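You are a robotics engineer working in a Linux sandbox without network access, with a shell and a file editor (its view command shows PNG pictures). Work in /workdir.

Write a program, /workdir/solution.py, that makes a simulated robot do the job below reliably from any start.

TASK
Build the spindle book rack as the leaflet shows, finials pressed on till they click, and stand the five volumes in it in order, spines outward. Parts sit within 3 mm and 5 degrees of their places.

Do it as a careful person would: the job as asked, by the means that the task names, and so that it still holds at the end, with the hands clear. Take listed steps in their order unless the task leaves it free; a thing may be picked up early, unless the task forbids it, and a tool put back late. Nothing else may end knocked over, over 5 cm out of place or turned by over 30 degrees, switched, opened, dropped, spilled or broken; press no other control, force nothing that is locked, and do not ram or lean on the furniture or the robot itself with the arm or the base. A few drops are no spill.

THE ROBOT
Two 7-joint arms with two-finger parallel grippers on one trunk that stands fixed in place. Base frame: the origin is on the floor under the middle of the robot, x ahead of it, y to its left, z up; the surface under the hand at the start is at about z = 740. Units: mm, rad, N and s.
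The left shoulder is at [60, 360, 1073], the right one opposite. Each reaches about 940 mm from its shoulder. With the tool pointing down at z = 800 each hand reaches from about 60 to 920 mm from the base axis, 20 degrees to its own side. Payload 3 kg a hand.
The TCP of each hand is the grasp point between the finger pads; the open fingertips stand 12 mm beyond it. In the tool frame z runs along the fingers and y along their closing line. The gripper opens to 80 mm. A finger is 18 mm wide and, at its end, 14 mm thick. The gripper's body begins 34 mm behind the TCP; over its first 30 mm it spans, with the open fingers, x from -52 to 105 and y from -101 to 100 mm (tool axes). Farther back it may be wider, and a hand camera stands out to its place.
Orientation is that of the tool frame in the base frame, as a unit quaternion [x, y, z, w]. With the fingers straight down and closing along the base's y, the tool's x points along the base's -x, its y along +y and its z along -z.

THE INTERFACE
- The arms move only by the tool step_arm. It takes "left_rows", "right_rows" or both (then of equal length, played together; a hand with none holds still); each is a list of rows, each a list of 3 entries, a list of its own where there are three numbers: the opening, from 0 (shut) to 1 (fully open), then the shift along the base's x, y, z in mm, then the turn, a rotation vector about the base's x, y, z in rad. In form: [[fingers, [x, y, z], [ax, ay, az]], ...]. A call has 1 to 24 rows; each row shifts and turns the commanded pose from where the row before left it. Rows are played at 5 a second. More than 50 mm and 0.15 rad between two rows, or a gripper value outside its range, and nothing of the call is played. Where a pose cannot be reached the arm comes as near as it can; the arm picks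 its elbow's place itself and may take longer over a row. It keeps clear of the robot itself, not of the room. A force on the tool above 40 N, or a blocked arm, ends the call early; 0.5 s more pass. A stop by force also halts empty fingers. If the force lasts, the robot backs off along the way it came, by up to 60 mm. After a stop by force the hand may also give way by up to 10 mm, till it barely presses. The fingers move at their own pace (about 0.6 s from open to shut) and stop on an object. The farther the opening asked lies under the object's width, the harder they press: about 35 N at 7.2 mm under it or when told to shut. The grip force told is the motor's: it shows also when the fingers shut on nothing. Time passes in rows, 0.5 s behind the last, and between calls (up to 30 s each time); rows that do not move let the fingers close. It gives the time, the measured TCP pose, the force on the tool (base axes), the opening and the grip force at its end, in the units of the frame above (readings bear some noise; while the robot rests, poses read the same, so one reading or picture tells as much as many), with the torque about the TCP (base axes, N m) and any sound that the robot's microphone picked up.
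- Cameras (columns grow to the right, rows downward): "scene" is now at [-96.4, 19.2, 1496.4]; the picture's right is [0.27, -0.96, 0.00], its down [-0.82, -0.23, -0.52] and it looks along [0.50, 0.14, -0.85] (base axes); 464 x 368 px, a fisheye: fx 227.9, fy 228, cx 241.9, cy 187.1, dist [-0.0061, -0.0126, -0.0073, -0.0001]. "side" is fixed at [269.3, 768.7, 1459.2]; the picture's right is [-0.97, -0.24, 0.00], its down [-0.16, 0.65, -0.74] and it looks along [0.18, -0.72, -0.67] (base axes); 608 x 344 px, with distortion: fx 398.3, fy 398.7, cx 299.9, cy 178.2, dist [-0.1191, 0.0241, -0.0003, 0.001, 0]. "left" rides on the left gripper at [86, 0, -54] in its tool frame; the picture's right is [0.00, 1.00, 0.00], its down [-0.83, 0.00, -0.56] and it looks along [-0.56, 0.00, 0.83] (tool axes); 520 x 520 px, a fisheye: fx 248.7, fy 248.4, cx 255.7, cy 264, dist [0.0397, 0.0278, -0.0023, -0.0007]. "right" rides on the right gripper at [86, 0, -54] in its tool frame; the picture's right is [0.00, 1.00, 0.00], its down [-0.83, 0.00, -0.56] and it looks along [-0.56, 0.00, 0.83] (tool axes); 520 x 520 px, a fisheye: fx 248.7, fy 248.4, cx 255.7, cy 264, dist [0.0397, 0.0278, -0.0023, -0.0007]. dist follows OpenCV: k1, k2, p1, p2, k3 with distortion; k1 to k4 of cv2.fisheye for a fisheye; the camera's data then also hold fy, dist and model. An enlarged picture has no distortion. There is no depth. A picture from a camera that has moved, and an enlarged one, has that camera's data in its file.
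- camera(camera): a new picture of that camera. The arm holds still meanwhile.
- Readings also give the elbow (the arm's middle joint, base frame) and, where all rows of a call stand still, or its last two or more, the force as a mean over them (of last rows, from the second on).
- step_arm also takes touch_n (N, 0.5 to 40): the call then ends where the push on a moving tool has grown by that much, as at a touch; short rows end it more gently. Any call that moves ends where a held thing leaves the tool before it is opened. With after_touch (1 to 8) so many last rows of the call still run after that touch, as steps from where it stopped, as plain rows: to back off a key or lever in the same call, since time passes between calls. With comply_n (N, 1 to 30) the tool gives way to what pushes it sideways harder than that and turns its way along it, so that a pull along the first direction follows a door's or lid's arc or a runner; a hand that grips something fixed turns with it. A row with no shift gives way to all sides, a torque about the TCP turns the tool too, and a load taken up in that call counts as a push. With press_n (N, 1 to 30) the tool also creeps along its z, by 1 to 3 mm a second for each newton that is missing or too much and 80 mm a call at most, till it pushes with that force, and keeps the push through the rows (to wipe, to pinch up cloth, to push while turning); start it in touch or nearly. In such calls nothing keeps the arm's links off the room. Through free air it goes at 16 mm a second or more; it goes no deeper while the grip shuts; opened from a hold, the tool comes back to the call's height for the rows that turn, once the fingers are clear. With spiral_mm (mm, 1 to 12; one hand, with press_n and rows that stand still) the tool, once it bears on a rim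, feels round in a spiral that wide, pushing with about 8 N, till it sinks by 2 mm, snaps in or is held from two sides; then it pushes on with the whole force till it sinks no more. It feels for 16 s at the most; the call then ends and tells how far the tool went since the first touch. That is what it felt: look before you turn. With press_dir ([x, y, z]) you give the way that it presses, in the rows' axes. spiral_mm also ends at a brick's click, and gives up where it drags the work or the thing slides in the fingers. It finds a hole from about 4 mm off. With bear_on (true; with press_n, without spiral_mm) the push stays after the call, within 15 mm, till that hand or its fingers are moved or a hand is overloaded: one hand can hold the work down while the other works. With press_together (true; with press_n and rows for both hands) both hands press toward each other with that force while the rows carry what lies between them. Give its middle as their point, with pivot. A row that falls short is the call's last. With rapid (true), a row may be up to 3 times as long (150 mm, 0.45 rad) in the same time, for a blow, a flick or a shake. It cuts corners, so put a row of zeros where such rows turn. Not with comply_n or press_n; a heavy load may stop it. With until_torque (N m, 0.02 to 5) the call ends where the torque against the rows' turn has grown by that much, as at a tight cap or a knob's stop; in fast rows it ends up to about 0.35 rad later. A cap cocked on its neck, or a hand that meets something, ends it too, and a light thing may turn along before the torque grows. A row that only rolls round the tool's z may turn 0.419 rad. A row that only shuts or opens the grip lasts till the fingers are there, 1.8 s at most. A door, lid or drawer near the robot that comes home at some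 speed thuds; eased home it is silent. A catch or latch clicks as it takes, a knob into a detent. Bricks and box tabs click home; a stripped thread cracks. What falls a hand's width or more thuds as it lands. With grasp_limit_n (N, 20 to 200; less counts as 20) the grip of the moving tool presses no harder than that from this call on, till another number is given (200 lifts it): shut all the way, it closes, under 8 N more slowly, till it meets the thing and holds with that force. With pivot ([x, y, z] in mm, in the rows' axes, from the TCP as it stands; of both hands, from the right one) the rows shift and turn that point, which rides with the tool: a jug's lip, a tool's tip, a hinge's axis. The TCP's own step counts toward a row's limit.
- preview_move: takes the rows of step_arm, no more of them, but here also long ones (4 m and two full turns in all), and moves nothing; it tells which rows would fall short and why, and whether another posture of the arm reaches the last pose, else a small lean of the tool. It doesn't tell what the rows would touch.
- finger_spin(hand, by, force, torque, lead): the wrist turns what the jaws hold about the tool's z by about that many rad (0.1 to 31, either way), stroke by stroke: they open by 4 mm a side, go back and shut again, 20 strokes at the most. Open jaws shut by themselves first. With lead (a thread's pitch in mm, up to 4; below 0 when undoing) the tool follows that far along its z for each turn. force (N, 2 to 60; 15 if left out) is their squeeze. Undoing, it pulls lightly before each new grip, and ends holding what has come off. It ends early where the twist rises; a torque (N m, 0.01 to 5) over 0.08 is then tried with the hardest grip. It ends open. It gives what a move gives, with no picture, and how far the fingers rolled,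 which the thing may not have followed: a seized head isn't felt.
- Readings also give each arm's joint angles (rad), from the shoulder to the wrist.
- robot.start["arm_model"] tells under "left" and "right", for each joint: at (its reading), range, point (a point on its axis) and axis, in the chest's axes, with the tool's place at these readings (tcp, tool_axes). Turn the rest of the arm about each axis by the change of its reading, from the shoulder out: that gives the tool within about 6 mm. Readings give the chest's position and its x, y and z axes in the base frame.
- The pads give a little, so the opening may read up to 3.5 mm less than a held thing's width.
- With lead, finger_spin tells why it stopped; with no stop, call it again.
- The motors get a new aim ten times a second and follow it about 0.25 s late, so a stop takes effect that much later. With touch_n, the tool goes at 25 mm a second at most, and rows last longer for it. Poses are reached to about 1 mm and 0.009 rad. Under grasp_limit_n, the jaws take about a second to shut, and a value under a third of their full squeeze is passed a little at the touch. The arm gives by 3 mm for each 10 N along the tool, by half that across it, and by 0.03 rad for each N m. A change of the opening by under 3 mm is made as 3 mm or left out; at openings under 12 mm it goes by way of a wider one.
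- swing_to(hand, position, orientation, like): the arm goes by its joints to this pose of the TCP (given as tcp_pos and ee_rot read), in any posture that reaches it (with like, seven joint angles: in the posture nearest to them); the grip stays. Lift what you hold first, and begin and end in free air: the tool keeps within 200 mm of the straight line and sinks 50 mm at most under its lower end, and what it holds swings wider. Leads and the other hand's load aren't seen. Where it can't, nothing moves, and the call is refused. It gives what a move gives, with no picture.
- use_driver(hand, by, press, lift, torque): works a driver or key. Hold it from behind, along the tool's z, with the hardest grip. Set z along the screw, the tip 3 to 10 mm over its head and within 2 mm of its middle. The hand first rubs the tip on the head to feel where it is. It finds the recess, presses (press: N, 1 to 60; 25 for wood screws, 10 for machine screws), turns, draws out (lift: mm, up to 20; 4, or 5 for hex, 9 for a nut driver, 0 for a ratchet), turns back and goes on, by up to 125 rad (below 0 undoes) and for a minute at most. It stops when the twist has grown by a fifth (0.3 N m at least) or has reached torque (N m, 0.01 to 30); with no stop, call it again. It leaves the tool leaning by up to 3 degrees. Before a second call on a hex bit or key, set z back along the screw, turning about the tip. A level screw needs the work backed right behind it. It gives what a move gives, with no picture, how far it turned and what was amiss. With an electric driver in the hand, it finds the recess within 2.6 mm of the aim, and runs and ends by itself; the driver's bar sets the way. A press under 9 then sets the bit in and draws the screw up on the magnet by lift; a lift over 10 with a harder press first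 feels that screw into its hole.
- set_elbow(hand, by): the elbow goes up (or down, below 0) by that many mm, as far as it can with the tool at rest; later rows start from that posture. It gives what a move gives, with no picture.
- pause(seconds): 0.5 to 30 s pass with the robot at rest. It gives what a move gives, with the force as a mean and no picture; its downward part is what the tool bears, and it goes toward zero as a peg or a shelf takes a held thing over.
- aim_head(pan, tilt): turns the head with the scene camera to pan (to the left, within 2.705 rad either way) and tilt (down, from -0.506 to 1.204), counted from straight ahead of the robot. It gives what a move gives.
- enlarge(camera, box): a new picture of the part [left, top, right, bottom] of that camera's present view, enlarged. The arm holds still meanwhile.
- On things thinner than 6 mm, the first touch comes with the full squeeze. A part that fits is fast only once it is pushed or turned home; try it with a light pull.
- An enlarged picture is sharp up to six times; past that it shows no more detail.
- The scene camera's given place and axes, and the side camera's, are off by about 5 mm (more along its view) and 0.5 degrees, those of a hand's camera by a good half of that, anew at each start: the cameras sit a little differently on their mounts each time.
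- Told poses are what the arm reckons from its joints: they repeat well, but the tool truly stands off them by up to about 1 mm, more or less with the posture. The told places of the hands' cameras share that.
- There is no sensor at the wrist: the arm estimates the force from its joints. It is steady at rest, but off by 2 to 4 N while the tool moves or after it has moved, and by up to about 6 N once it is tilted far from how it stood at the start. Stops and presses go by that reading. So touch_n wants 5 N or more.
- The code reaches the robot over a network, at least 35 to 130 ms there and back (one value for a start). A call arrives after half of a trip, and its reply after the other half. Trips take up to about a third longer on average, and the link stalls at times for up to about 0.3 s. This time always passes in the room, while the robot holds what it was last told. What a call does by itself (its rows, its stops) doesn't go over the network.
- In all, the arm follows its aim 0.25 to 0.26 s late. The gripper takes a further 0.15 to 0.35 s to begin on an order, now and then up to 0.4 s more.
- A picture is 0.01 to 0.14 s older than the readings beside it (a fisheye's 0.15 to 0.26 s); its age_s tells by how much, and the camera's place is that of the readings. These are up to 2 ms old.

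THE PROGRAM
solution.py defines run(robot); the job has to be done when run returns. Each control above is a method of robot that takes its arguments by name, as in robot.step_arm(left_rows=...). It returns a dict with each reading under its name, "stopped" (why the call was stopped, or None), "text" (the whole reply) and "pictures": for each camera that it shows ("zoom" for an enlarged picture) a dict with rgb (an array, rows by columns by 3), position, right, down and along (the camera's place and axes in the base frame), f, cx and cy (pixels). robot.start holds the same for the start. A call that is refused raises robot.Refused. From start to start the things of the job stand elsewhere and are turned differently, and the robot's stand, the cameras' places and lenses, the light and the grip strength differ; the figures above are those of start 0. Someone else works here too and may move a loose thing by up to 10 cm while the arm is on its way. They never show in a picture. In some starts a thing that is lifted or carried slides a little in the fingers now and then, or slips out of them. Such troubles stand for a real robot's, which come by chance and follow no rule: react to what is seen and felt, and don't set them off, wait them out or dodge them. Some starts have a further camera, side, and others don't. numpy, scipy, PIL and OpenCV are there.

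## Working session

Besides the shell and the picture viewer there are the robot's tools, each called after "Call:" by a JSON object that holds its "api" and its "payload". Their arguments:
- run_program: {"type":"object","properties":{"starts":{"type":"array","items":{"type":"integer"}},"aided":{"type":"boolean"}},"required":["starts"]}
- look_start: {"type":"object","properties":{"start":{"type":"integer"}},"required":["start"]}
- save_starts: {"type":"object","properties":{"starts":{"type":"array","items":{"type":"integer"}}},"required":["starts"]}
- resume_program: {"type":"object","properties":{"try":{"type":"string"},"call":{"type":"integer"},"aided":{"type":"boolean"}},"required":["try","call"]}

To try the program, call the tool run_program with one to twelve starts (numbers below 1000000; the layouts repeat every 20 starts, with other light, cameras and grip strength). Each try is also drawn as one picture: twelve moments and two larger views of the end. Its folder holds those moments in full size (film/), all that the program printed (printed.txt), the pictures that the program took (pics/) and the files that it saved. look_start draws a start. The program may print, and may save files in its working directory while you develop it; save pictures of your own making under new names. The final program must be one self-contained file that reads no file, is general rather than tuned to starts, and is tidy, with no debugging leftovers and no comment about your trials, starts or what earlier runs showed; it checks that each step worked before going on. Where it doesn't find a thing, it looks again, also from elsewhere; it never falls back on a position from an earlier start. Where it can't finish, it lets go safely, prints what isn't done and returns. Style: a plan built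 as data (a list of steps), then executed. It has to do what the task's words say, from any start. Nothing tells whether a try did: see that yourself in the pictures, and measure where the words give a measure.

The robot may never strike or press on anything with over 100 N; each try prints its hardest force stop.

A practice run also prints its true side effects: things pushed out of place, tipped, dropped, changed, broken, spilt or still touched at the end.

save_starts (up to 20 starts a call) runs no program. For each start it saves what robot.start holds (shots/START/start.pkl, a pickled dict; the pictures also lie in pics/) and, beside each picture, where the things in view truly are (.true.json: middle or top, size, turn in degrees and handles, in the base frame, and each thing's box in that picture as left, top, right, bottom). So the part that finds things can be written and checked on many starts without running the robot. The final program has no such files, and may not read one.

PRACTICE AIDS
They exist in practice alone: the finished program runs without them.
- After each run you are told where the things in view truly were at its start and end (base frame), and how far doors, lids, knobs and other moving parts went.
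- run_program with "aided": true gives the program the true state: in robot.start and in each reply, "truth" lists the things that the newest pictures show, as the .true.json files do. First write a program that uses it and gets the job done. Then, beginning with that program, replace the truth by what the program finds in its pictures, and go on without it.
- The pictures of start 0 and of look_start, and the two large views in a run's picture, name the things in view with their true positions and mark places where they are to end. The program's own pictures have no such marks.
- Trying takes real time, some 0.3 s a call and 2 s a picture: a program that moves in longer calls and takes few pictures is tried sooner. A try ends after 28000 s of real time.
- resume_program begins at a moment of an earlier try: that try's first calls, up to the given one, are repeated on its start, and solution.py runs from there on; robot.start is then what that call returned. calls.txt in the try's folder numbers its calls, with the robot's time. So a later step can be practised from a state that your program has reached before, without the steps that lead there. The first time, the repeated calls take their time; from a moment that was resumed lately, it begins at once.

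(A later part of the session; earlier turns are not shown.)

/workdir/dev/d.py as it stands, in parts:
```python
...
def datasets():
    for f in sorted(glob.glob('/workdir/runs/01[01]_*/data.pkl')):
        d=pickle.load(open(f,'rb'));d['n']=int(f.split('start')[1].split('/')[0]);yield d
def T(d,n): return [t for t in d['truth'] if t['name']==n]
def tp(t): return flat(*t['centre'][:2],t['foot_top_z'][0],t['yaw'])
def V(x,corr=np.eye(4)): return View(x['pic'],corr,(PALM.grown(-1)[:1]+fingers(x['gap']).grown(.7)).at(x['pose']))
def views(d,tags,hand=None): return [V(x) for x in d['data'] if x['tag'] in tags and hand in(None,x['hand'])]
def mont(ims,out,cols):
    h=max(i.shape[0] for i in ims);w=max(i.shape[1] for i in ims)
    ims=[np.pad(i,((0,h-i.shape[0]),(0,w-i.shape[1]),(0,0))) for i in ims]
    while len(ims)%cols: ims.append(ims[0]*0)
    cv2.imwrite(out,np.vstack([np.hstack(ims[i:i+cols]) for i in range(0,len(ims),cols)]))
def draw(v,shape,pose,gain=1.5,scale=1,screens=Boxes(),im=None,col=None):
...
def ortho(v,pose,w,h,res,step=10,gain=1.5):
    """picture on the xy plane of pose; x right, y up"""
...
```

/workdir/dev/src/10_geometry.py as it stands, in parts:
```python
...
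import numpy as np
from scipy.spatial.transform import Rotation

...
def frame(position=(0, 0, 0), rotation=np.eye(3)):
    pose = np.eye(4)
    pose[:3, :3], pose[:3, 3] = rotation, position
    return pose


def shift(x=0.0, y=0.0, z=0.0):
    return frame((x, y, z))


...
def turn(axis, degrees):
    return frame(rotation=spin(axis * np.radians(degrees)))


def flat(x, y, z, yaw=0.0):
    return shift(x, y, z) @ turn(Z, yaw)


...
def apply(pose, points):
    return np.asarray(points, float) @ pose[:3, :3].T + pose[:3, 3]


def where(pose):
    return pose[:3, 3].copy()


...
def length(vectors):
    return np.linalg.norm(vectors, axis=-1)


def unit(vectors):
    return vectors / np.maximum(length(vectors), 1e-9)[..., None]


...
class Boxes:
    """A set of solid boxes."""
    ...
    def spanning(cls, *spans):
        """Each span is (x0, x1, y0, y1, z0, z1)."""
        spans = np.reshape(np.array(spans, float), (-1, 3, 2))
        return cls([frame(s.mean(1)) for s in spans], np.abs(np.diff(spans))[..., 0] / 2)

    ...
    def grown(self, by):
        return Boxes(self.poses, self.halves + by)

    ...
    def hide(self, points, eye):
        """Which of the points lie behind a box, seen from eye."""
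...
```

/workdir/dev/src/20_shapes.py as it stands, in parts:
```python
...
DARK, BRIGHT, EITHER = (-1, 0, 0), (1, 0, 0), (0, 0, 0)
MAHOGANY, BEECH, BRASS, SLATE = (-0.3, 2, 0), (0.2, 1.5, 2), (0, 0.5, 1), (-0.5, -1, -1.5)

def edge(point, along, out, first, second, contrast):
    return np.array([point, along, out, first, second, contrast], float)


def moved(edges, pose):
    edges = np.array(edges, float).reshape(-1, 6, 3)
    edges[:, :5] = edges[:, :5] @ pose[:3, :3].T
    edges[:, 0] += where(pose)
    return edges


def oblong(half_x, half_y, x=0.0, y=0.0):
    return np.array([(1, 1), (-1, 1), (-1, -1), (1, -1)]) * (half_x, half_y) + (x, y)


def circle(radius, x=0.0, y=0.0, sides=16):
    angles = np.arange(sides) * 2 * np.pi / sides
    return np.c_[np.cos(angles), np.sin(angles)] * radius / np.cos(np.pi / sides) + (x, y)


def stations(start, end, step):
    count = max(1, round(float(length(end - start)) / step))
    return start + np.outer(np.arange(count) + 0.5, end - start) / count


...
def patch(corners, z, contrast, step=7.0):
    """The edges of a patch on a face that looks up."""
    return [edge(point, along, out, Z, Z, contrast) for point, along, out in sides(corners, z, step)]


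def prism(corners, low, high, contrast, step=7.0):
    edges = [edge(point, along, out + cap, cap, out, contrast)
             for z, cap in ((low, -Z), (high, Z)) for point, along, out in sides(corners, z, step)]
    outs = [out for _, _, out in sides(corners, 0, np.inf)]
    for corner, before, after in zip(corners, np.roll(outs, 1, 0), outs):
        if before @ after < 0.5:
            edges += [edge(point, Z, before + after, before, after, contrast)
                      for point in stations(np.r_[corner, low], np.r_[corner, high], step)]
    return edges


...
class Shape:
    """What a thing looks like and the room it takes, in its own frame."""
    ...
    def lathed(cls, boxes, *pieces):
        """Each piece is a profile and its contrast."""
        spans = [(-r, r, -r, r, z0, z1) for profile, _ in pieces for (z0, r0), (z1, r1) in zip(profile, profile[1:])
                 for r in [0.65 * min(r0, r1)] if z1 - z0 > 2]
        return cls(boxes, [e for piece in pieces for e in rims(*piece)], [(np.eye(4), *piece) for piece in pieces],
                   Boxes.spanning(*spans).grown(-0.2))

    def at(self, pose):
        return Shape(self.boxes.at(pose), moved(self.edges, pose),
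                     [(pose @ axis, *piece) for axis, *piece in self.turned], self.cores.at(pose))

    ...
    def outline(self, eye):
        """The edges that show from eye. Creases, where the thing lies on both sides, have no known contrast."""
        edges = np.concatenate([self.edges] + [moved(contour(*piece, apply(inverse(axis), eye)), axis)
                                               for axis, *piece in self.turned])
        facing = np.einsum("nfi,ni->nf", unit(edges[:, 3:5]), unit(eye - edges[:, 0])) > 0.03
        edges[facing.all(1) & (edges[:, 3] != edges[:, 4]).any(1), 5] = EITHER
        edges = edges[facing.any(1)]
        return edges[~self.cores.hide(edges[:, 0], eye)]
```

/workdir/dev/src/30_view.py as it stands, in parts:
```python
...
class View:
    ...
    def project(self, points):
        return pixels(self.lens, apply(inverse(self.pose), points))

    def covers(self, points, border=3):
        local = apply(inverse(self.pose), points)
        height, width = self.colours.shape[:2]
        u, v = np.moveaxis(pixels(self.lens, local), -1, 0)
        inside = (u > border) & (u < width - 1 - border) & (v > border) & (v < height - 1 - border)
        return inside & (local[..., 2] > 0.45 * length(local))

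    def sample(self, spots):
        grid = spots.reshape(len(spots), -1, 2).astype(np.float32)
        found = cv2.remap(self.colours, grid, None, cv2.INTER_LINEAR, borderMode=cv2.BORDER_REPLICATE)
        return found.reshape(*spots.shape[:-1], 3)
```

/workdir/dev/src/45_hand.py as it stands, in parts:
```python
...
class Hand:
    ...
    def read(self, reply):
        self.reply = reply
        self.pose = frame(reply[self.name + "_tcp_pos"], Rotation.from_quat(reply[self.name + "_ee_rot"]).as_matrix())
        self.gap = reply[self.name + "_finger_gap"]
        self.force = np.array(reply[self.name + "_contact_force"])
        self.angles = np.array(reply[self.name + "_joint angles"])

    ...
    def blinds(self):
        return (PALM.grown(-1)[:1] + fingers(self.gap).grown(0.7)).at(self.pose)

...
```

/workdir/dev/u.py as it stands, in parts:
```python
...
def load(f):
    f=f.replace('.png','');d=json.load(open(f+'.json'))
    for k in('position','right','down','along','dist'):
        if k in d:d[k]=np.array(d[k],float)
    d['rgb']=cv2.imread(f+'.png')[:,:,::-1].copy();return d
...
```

View /workdir/tmp/a.png

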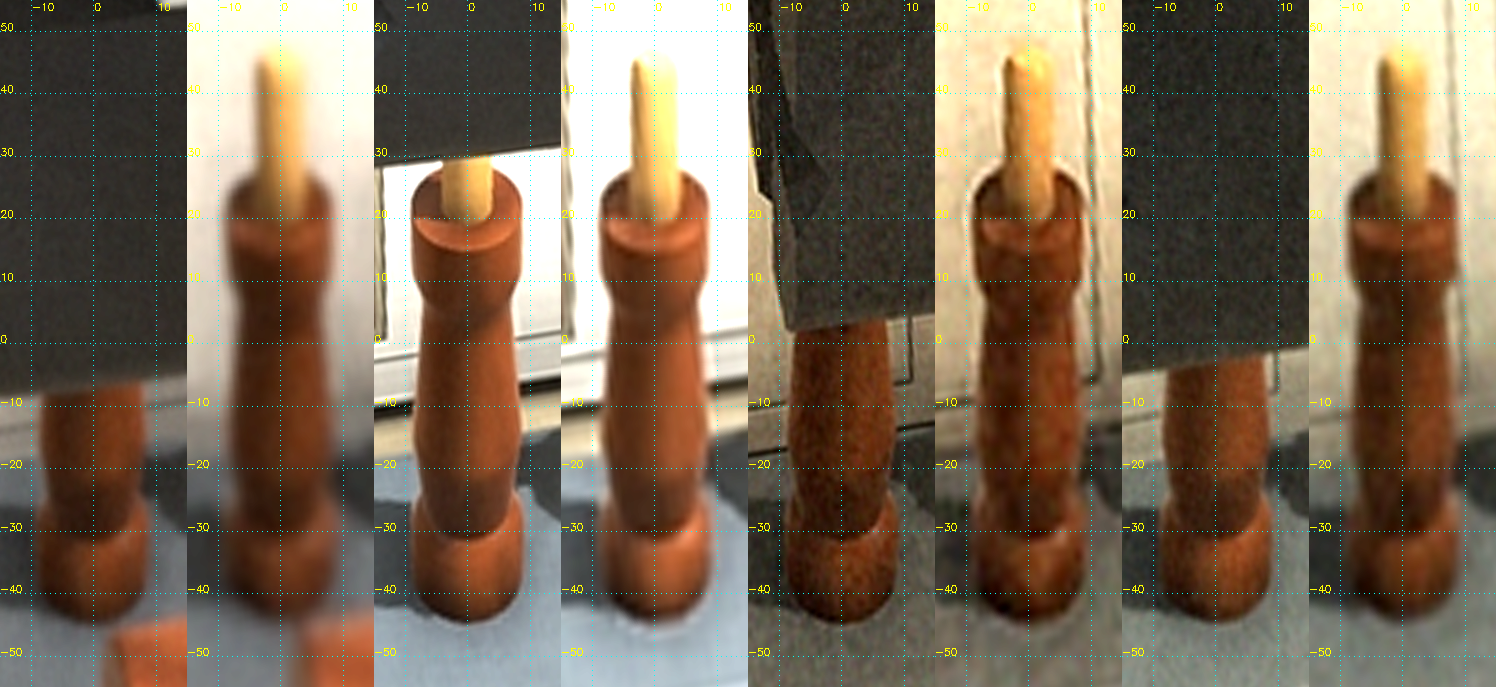

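```bash
cd /workdir; python3 - <<'E'
import re
s=open('dev/src/20_shapes.py').read()
s=s.replace('''        if before @ after < 0.5:
            edges += [edge(point, Z, before + after, before, after, contrast)
                      for point in stations(np.r_[corner, low], np.r_[corner, high], step)]
''','''        edges += [edge(point, Z, before + after, before, after, contrast)
                  for point in stations(np.r_[corner, low], np.r_[corner, high], min(step, (high - low) / 3))]
''')
s=s.replace('''        edges[facing.all(1) & (edges[:, 3] != edges[:, 4]).any(1), 5] = EITHER
        edges = edges[facing.any(1)]
''','''        crease = facing.all(1) & (edges[:, 3] != edges[:, 4]).any(1)
        edges[crease, 5] = EITHER
        edges = edges[facing.any(1) & ~(crease & ((edges[:, 3] * edges[:, 4]).sum(1) > 0.8))]
''')
s=s.replace("MAHOGANY, BEECH, BRASS, SLATE = (-0.3, 2, 0), (0.2, 1.5, 2), (0, 0.5, 1), (-0.5, -1, -1.5)",
"MAHOGANY, BEECH, BRASS, SLATE = (0.1, 2, 0), (0.3, 1.5, 2), (0, 0.2, 0.6), (-0.5, -1, -1.5)")
open('dev/src/20_shapes.py','w').write(s)
E
cat > dev/src/25_parts.py <<'E'
# ---------------------------------------------------------------- the parts
# A part's frame has its origin in the middle of its foot, z up, and x across the way it is gripped (along it for a
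# rail). The base's x runs to the right and its y to the back, seen from its label.

TABLE = 740.0
POSTS = [(-101.5, 56), (101.5, 56), (-101.5, -56), (101.5, -56)]
SLOTS = [(u, -8) for u in (-58.8, -19.6, 19.6, 58.8)]
COVERS = {"red": (0, 1, -0.1), "blue": (0, -0.6, -0.8), "yellow": (0, 0.3, 0.95), "green": (0, -0.9, 0.4),
          "purple": (0, 0.35, -0.95)}

BASE = Shape(
    Boxes.spanning((-124, 124, -78, 78, 0, 15), (-118.5, 118.5, -72.5, 72.5, 15, 34)),
    prism(oblong(118.5, 72.6), 15.5, 34, MAHOGANY, 9)
    + [e for post in POSTS for e in patch(circle(6.1, *post), 33.2, DARK)]
    + [e for slot in SLOTS for e in patch(oblong(6.45, 45.4, *slot), 33.2, DARK)])

SPINDLE = Shape.lathed(
    Boxes.spanning((-6, 6, -6, 6, 0, 14), (-9, 9, -9, 9, 14, 72), (-4, 4, -4, 4, 72, 96)),
    ([(0, 4.9), (1.2, 5.9), (14, 5.9)], (0.5, 0, 1)),
    ([(14, 8.7), (20, 8.9), (24.5, 6.8), (36, 8.4), (56, 6.9), (62, 8.8), (71.8, 8.8)], MAHOGANY),
    ([(71.8, 3.9), (94, 3.9), (96, 2.8)], (0.3, 0.7, 1.5)))

FINIAL = Shape.lathed(
    Boxes.spanning((-9, 9, -9, 9, 0, 13), (-10, 10, -10, 10, 13, 29)),
    ([(0, 9), (11, 9), (13.3, 7), (15, 8.3), (17.5, 9.6), (20, 10), (22.5, 9.6), (25, 8.3), (27.3, 5.9), (29, 1.9)],
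     BRASS))
ON_ITS_SIDE = shift(-14.5, 0, 9) @ turn(Y, 87.2)


def divider_shape():
    angles = np.radians(np.linspace(0, 90, 5))
    corner = np.c_[np.cos(angles), np.sin(angles)] * 18 + (26.8, 57.8)
    outline = np.r_[[(-44.8, 0.2), (44.8, 0.2)], corner, corner[::-1] * (-1, 1)]
    shape = Shape(Boxes.spanning((-45, 45, 0, 76, -6, 6)), prism(outline, -5.9, 5.9, (0.3, 2, 0)),
                  cores=Boxes.spanning((-43, 43, 2, 62, -4.5, 4.5), (-32, 32, 2, 74, -4.5, 4.5)))
    return shape.at(frame(rotation=np.array([Y, Z, X]).T))


def rail_shape(hole, lap):
    """A rail with a hole that far to either side, in a lap from the height lap[0] to lap[1]."""
    body = hole - 9
    edges = [e for e in prism(oblong(body, 9.1), 0, 14, BEECH) if abs(e[0, 0]) < body or not lap[0] <= e[0, 2] <= lap[1]]
    for x in (-hole, hole):
        edges += [e for e in prism(oblong(9.1, 9.1, x), *lap, BEECH, 6) if abs(e[0, 0]) > body]
        edges += patch(circle(4.3, x, 0, 12), lap[1] - 0.3, DARK)
    boxes = Boxes.spanning((-body, body, -9, 9, 0, 14), (-hole - 9, hole + 9, -9, 9, *lap))
    return Shape(boxes, edges, cores=boxes.grown(-1.5))


def book_shape(cover):
    boards = prism(oblong(11.8, 50), 0, 142, np.multiply(cover, 1.5) + (-0.3, 0, 0), 12)
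    edges = [e for e in boards if e[0, 1] < 49.9 or abs(e[0, 0]) > 11] + patch(oblong(9.95, 47.7, 0, 0.6), 139, BRIGHT, 5)
    return Shape(Boxes.spanning((-12, 12, -50, 50, 0, 142)), edges, cores=Boxes.spanning((-10, 10, -48, 48, 2, 136)))


def holder_shape(half_x, half_y, height):
    return Shape(Boxes.spanning((-half_x, half_x, -half_y, half_y, 0, height)),
                 prism(oblong(half_x, half_y), 0, height, SLATE, 12))


def pad_shape(side):
    """The dark pad of a finger, in the tool's frame with the jaws shut."""
    edges = [edge((9, side * y, 10.2), Y, Z, X, Z, DARK) for y in np.linspace(1.5, 8.5, 5)]
    edges += [edge((9, side * 9.5, z), Z, side * Y, X, X, DARK) for z in np.linspace(-3, 9, 7)]
    edges += [edge((-9, side * y, -4.65), Y, -Z, -Z, -X, DARK) for y in np.linspace(1, 6, 4)]
    return Shape(Boxes(), edges)


DIVIDER, BOOK = divider_shape(), book_shape((0, 0, 0))
LONG_RAIL, SHORT_RAIL = rail_shape(101.5, (0, 7)), rail_shape(56, (7, 14))
PADS = {side: pad_shape(side) for side in (-1, 1)}

# Each holder with what it holds, and where.
HOLDERS = {
    "divider": (holder_shape(94.7, 55.7, 13.5), DIVIDER, [shift(x, 0, 6) for x in (-72, -24, 24, 72)]),
    "spindle": (holder_shape(95, 21.7, 17.5), SPINDLE, [shift(x, 0, 8) for x in (-75, -25, 25, 75)]),
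    "book": (holder_shape(87.8, 126.9, 15), BOOK,
             [shift(x, y, 6) for x, y in ((-66, 68), (0, 68), (66, 68), (-33, -68), (33, -68))]),
}


E
cat > dev/src/34_scan.py <<'E'
def layers(shape):
    """A shape's outline as it shows from above, sorted into level layers of one contrast each."""
    edges = [e for e in shape.outline(np.array([1.0, 1.0, 1e4])) if e[5].any() and abs(e[1, 2]) < 0.8]
    for axis, profile, contrast in shape.turned:
        if axis[2, 2] > 0.9 and profile[-1][0] - profile[0][0] > 20:
            heights, radii = np.transpose(profile)
            for z in np.arange(heights[0] + 4, heights[-1], 12):
                edges += list(moved(patch(circle(np.interp(z, heights, radii), sides=8), z, contrast, 99), axis))
    groups = {}
    for e in edges:
        groups.setdefault((round(e[0, 2] / 6), *e[5]), []).append(e)
    return [np.array(group) for group in groups.values() if len(group) >= 0.04 * len(edges)]


def slope_field(views, points, contrast):
    """How a colour rises over a level grid of points, as complex numbers up to size 1, averaged over the views."""
    total, weights = 0, 0.1
    for view in views:
        level = (view.sample(view.project(points)) @ contrast).astype(np.float32)
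        slope = (cv2.Sobel(level, cv2.CV_32F, 0, 1) + 1j * cv2.Sobel(level, cv2.CV_32F, 1, 0)) / 4
        some = points[::3, ::3]
        weight = (view.covers(some, 8) & ~view.blinds.hide(some, view.eye)) * (350 / length(some - view.eye)) ** 2
        weight = cv2.resize(weight, level.shape[::-1])
        total, weights = total + weight * slope / np.hypot(np.abs(slope), 0.2), weights + weight
    return total / weights


def scan(shape, views, low, high, period=360.0, count=6, foot=TABLE, cell=3.0):
    """The likeliest upright poses of a shape between the corners low and high, best first, each with its score."""
    groups = layers(shape)
    radius = max(length(group[:, 0, :2]).max() for group in groups)
    origin = np.subtract(low[:2], radius)
    size = [cv2.getOptimalDFTSize(int((high[k] - low[k] + 2 * radius) / cell) + 1) for k in (0, 1)]
    grid = origin + cell * np.moveaxis(np.indices(size), 0, -1)
    spectra = [fft.fft2(slope_field(views, np.dstack([grid, np.full(size, foot + group[:, 0, 2].mean())]),
                                    group[0, 5]).astype(np.complex64)) for group in groups]
    yaws = np.arange(0, period, min(20, np.degrees(1.8 * cell / radius)))
    best, best_yaw = np.full(size, -1.0), np.zeros(size)
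    for yaw in yaws:
        product = 0
        for group, spectrum in zip(groups, spectra):
            edges = moved(group, turn(Z, yaw))
            template = np.zeros(size, np.complex64)
            np.add.at(template, tuple(np.round(edges[:, 0, :2] / cell).astype(int).T), -unit(edges[:, 2, :2]) @ (1, 1j))
            product = product + spectrum * fft.fft2(template).conj()
        score = fft.ifft2(product).real / sum(map(len, groups))
        best_yaw[score > best] = yaw
        best = np.maximum(best, score)
    best[((grid < low[:2]) | (grid > high[:2])).any(-1)] = -1
    found = []
    for _ in range(count):
        peak = np.unravel_index(np.argmax(best), size)
        found.append((flat(*grid[peak], foot, best_yaw[peak]), float(best[peak])))
        best[length(grid - grid[peak]) < 15] = -1
    return found


E
sed -i 's/^from scipy.spatial.transform import Rotation/from scipy import fft\nfrom scipy.spatial.transform import Rotation/' dev/src/10_geometry.py
cat > tmp/s1.py <<'E'
import sys,time;sys.path.insert(0,'/workdir/dev')
from d import *
CAL=pickle.load(open('tmp/cal.pkl','rb'))
def filled(k):
    h,s,P=HOLDERS[k]
    for p in P:h=h+s.at(p)
    return h
lo,hi=np.array([240,-520]),np.array([900,560])
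ims=[]
for d in datasets():
    vs=[V(x,CAL[d['n'],x['hand']]) for x in d['data'] if x['tag'] in('first','back','out') and (x['tag'],x['hand'])!=('out','left')]
    s=''
    for name,sh,per,vv in(('rack base',BASE,360,views(d,['first'])),('divider',filled('divider'),180,vs),('spindle',filled('spindle'),180,vs),('yellow volume',filled('book'),360,vs),('long rail',LONG_RAIL,180,vs),('short rail',SHORT_RAIL,180,vs),('fin',FINIAL.at(ON_ITS_SIDE),360,vs)):
        t=time.time();F=scan(sh,vv,lo,hi,per,7 if name=='fin' else 3);tt=time.time()-t
        G=[t['centre'][:2] for t in T(d,name)]
        if name in('divider','spindle'):G=[np.mean(G,0)]
        if name=='yellow volume':G=[where(tp(T(d,name)[0])@shift(0,-68))[:2]]
        s+=f' {name[:4]}({tt:.1f}s) '+','.join(f"{sc:.2f}"+('*' if G and length(np.array(G)-P[:2,3]).min()<8 else '') for P,sc in F)
    im=None
    for i,(P,sc) in enumerate(F): im=draw(vs[0],sh,P,im=im,col=(0,255,0) if i<4 else(0,0,255))
    ims.append(im[:400])
    print(d['n'],s)
mont(ims,'tmp/a.png',3)
E
python3 tmp/s1.py
```

```text
24  rack(0.6s) 0.72*,0.46,0.45 divi(0.8s) 0.62*,0.44,0.43 spin(1.8s) 0.51*,0.38,0.37 yell(1.2s) 0.45*,0.36,0.34 long(0.6s) 0.74*,0.54,0.53 shor(0.3s) 0.71*,0.69*,0.57 fin(0.2s) 0.80,0.80,0.79,0.74,0.45,0.41,0.38
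35  rack(0.5s) 0.70*,0.50,0.39 divi(0.7s) 0.62*,0.43,0.43 spin(1.5s) 0.50*,0.37,0.36 yell(1.0s) 0.43*,0.38,0.34 long(0.6s) 0.37*,0.37,0.36 shor(0.3s) 0.72*,0.64*,0.42 fin(0.2s) 0.76,0.75,0.73,0.69,0.46,0.40,0.39
21  rack(0.6s) 0.73*,0.43,0.42 divi(0.7s) 0.62*,0.50,0.43 spin(1.7s) 0.47*,0.37,0.37 yell(1.3s) 0.46*,0.37,0.35 long(0.6s) 0.72*,0.50,0.49 shor(0.3s) 0.82*,0.65*,0.50 fin(0.2s) 0.80,0.75,0.73,0.67,0.49,0.46,0.40
22  rack(0.7s) 0.42,0.31,0.26 divi(0.7s) 0.56*,0.45,0.42 spin(1.6s) 0.51*,0.39,0.39 yell(1.2s) 0.40*,0.35,0.35 long(0.6s) 0.59*,0.44,0.44 shor(0.3s) 0.78*,0.54*,0.49 fin(0.2s) 0.79,0.74,0.71,0.64,0.47,0.45,0.44
23  rack(0.6s) 0.82*,0.52,0.41 divi(0.7s) 0.60*,0.46,0.46 spin(1.6s) 0.48*,0.38,0.37 yell(1.2s) 0.46*,0.34,0.34 long(0.6s) 0.69*,0.50,0.47 shor(0.3s) 0.72*,0.68*,0.54 fin(0.2s) 0.78,0.71,0.70,0.63,0.47,0.40,0.38
25  rack(0.6s) 0.58,0.43,0.34 divi(0.7s) 0.58*,0.51,0.42 spin(1.5s) 0.46*,0.37,0.34 yell(1.1s) 0.44*,0.37,0.36 long(0.6s) 0.63*,0.44,0.43 shor(0.3s) 0.70*,0.62*,0.45 fin(0.2s) 0.80,0.77,0.73,0.68,0.42,0.40,0.38
32  rack(0.5s) 0.75*,0.48,0.39 divi(0.7s) 0.62*,0.44,0.43 spin(1.6s) 0.48*,0.36,0.36 yell(1.1s) 0.47*,0.34,0.34 long(0.6s) 0.61*,0.43,0.43 shor(0.3s) 0.68*,0.59*,0.46 fin(0.2s) 0.79,0.76,0.73,0.42,0.41,0.37,0.37
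38  rack(0.7s) 0.70*,0.51,0.42 divi(0.7s) 0.56*,0.48,0.41 spin(1.5s) 0.46*,0.33,0.33 yell(1.0s) 0.45*,0.37,0.35 long(0.6s) 0.67*,0.44,0.44 shor(0.3s) 0.71*,0.60*,0.49 fin(0.2s) 0.75,0.75,0.75,0.74,0.48,0.44,0.41
```

View /workdir/tmp/a.png

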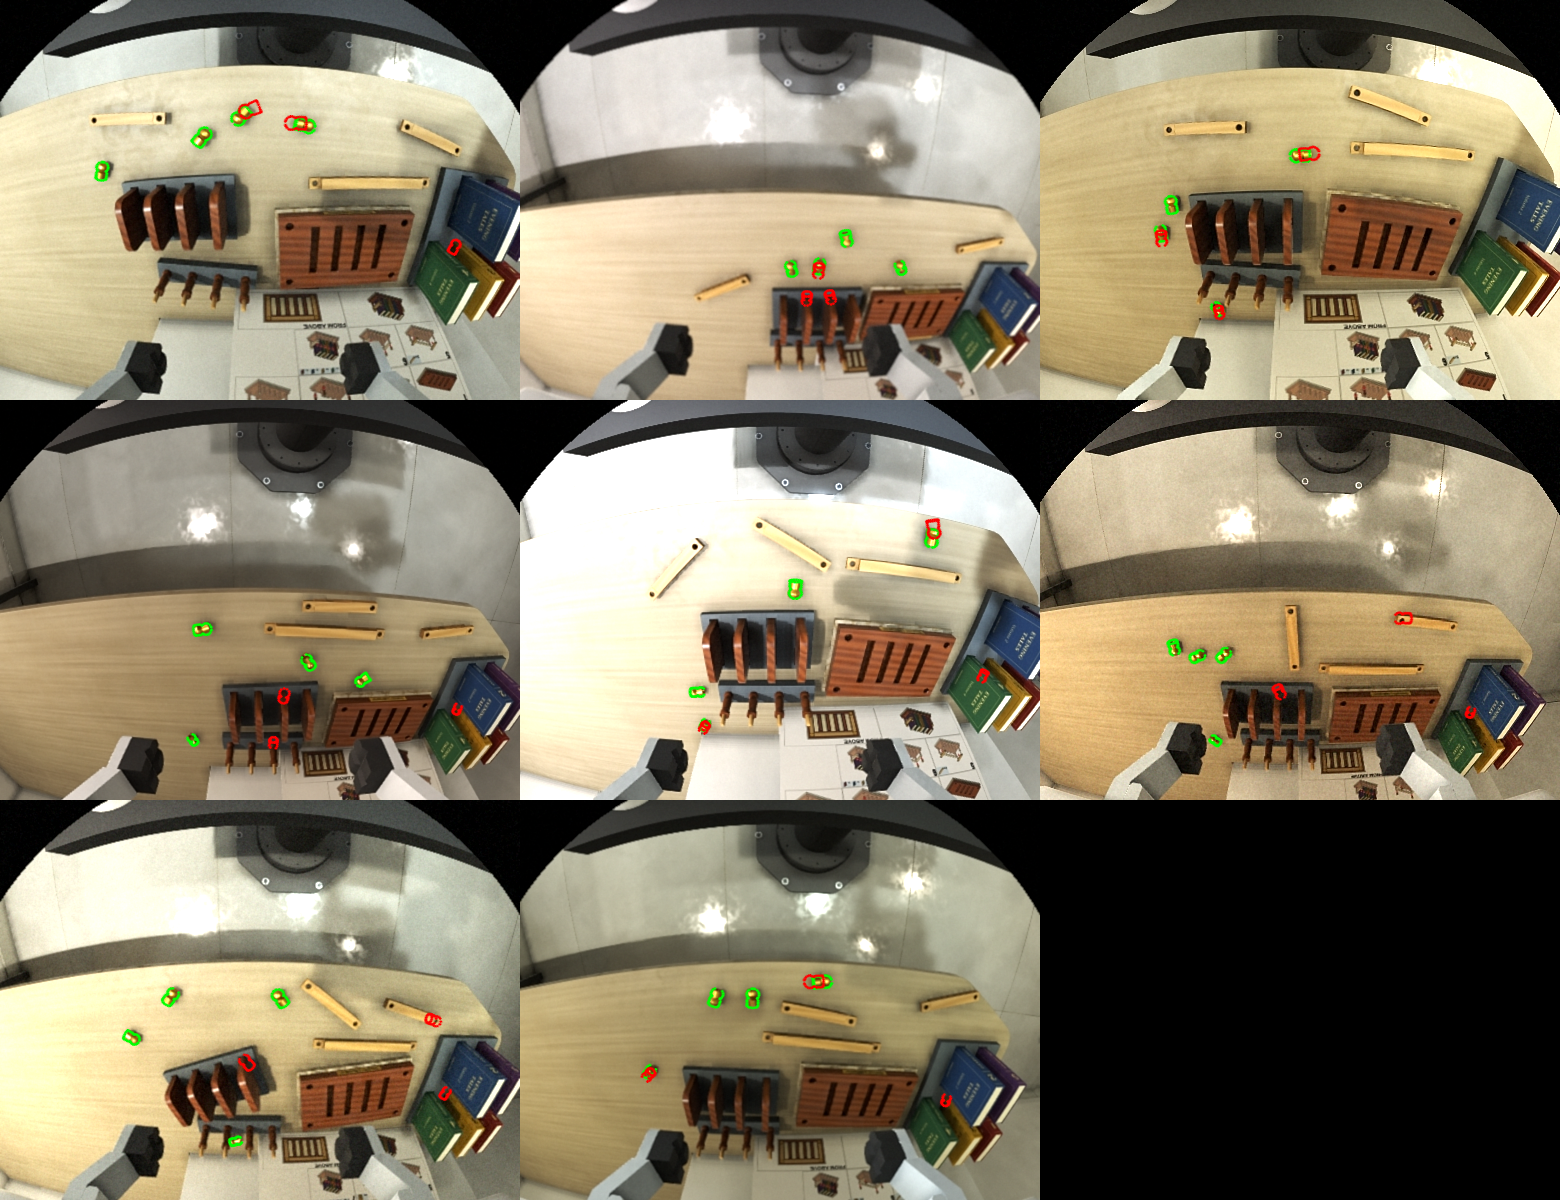

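```bash
cd /workdir; cat > tmp/l1.py <<'E'
import sys,time;sys.path.insert(0,'/workdir/dev')
from d import *
CAL=pickle.load(open('tmp/cal.pkl','rb'));ims=[]
def ncc(vs,P):
    a,b=np.meshgrid(np.arange(-150,150,2.5),np.arange(30,260,2.5));pts=apply(P,np.dstack([a*0,a,b]));L=[];M=[]
    for v in vs:
        l=v.sample(v.project(pts))[...,0];l=cv2.GaussianBlur(l,(0,0),.8)-cv2.GaussianBlur(l,(0,0),4);m=v.covers(pts)
        L.append(np.tanh(l*8)*m)
    L=np.array(L);return ((L.sum(0)**2).sum()-(L**2).sum())/(L**2).sum()
from scipy.optimize import minimize
for d in datasets():
    B=tp(T(d,'rack base')[0]);bx,by=B[:2,3]
    vs=[V(x,CAL[d['n'],x['hand']]) for x in d['data'] if x['tag'] in('in','over')]
    pose=lambda p:flat(p[0],by,740,p[1])@turn(Y,p[2])
    best=max(((ncc(vs,pose((x,w,11))),x,w) for x in np.arange(bx+70,bx+220,5) for w in(-6,-3,0,3,6)))
    r=minimize(lambda p:-ncc(vs,pose(p)),(best[1],best[2],11),method='Nelder-Mead',options=dict(initial_simplex=np.array((best[1],best[2],11))+np.r_[[[0,0,0]],np.diag([3,1,1])],xatol=.05))
    print(d['n'],bx,by,r.x,round(-r.fun,2),'spindle x',T(d,'spindle')[0]['centre'])
    x=[x for x in d['data'] if x['tag']=='back'][0]
    ims.append(ortho(V(x,CAL[d['n'],'right']),flat(r.x[0],-200,740,-90),520,300,1,50,1.5))
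    if d['n'] in(24,32):
        x=[x for x in d['data'] if x['tag']=='first'][0]
        ims.append(ortho(V(x,CAL[d['n'],'right']),pose(r.x)@frame((0,0,150),np.array([-Y,Z,-X]).T),520,360,1,50,1.5))
mont(ims,'tmp/a.png',3)
E
python3 tmp/l1.py
```

```text
24 531.0 10.0 [631.64  -0.18  10.62] 1.57 spindle x [597.0, -169.0, 796.0]
35 710.0 170.0 [834.1    0.98  10.2 ] 1.08 spindle x [798.0, 4.0, 796.0]
21 510.0 18.0 [631.89   0.62  10.61] 1.45 spindle x [595.0, -164.0, 796.0]
22 727.0 135.0 [829.98   0.37  10.91] 1.31 spindle x [795.0, -60.0, 796.0]
23 562.0 72.0 [681.57   0.95  11.39] 1.37 spindle x [635.0, -91.0, 796.0]
25 717.0 52.0 [830.46   0.95  11.52] 1.2 spindle x [795.0, -110.0, 796.0]
32 655.0 65.0 [784.57   0.42  11.09] 1.19 spindle x [745.0, -110.0, 796.0]
38 658.0 18.0 [789.13  -0.06  10.84] 1.22 spindle x [745.0, -160.0, 796.0]
```

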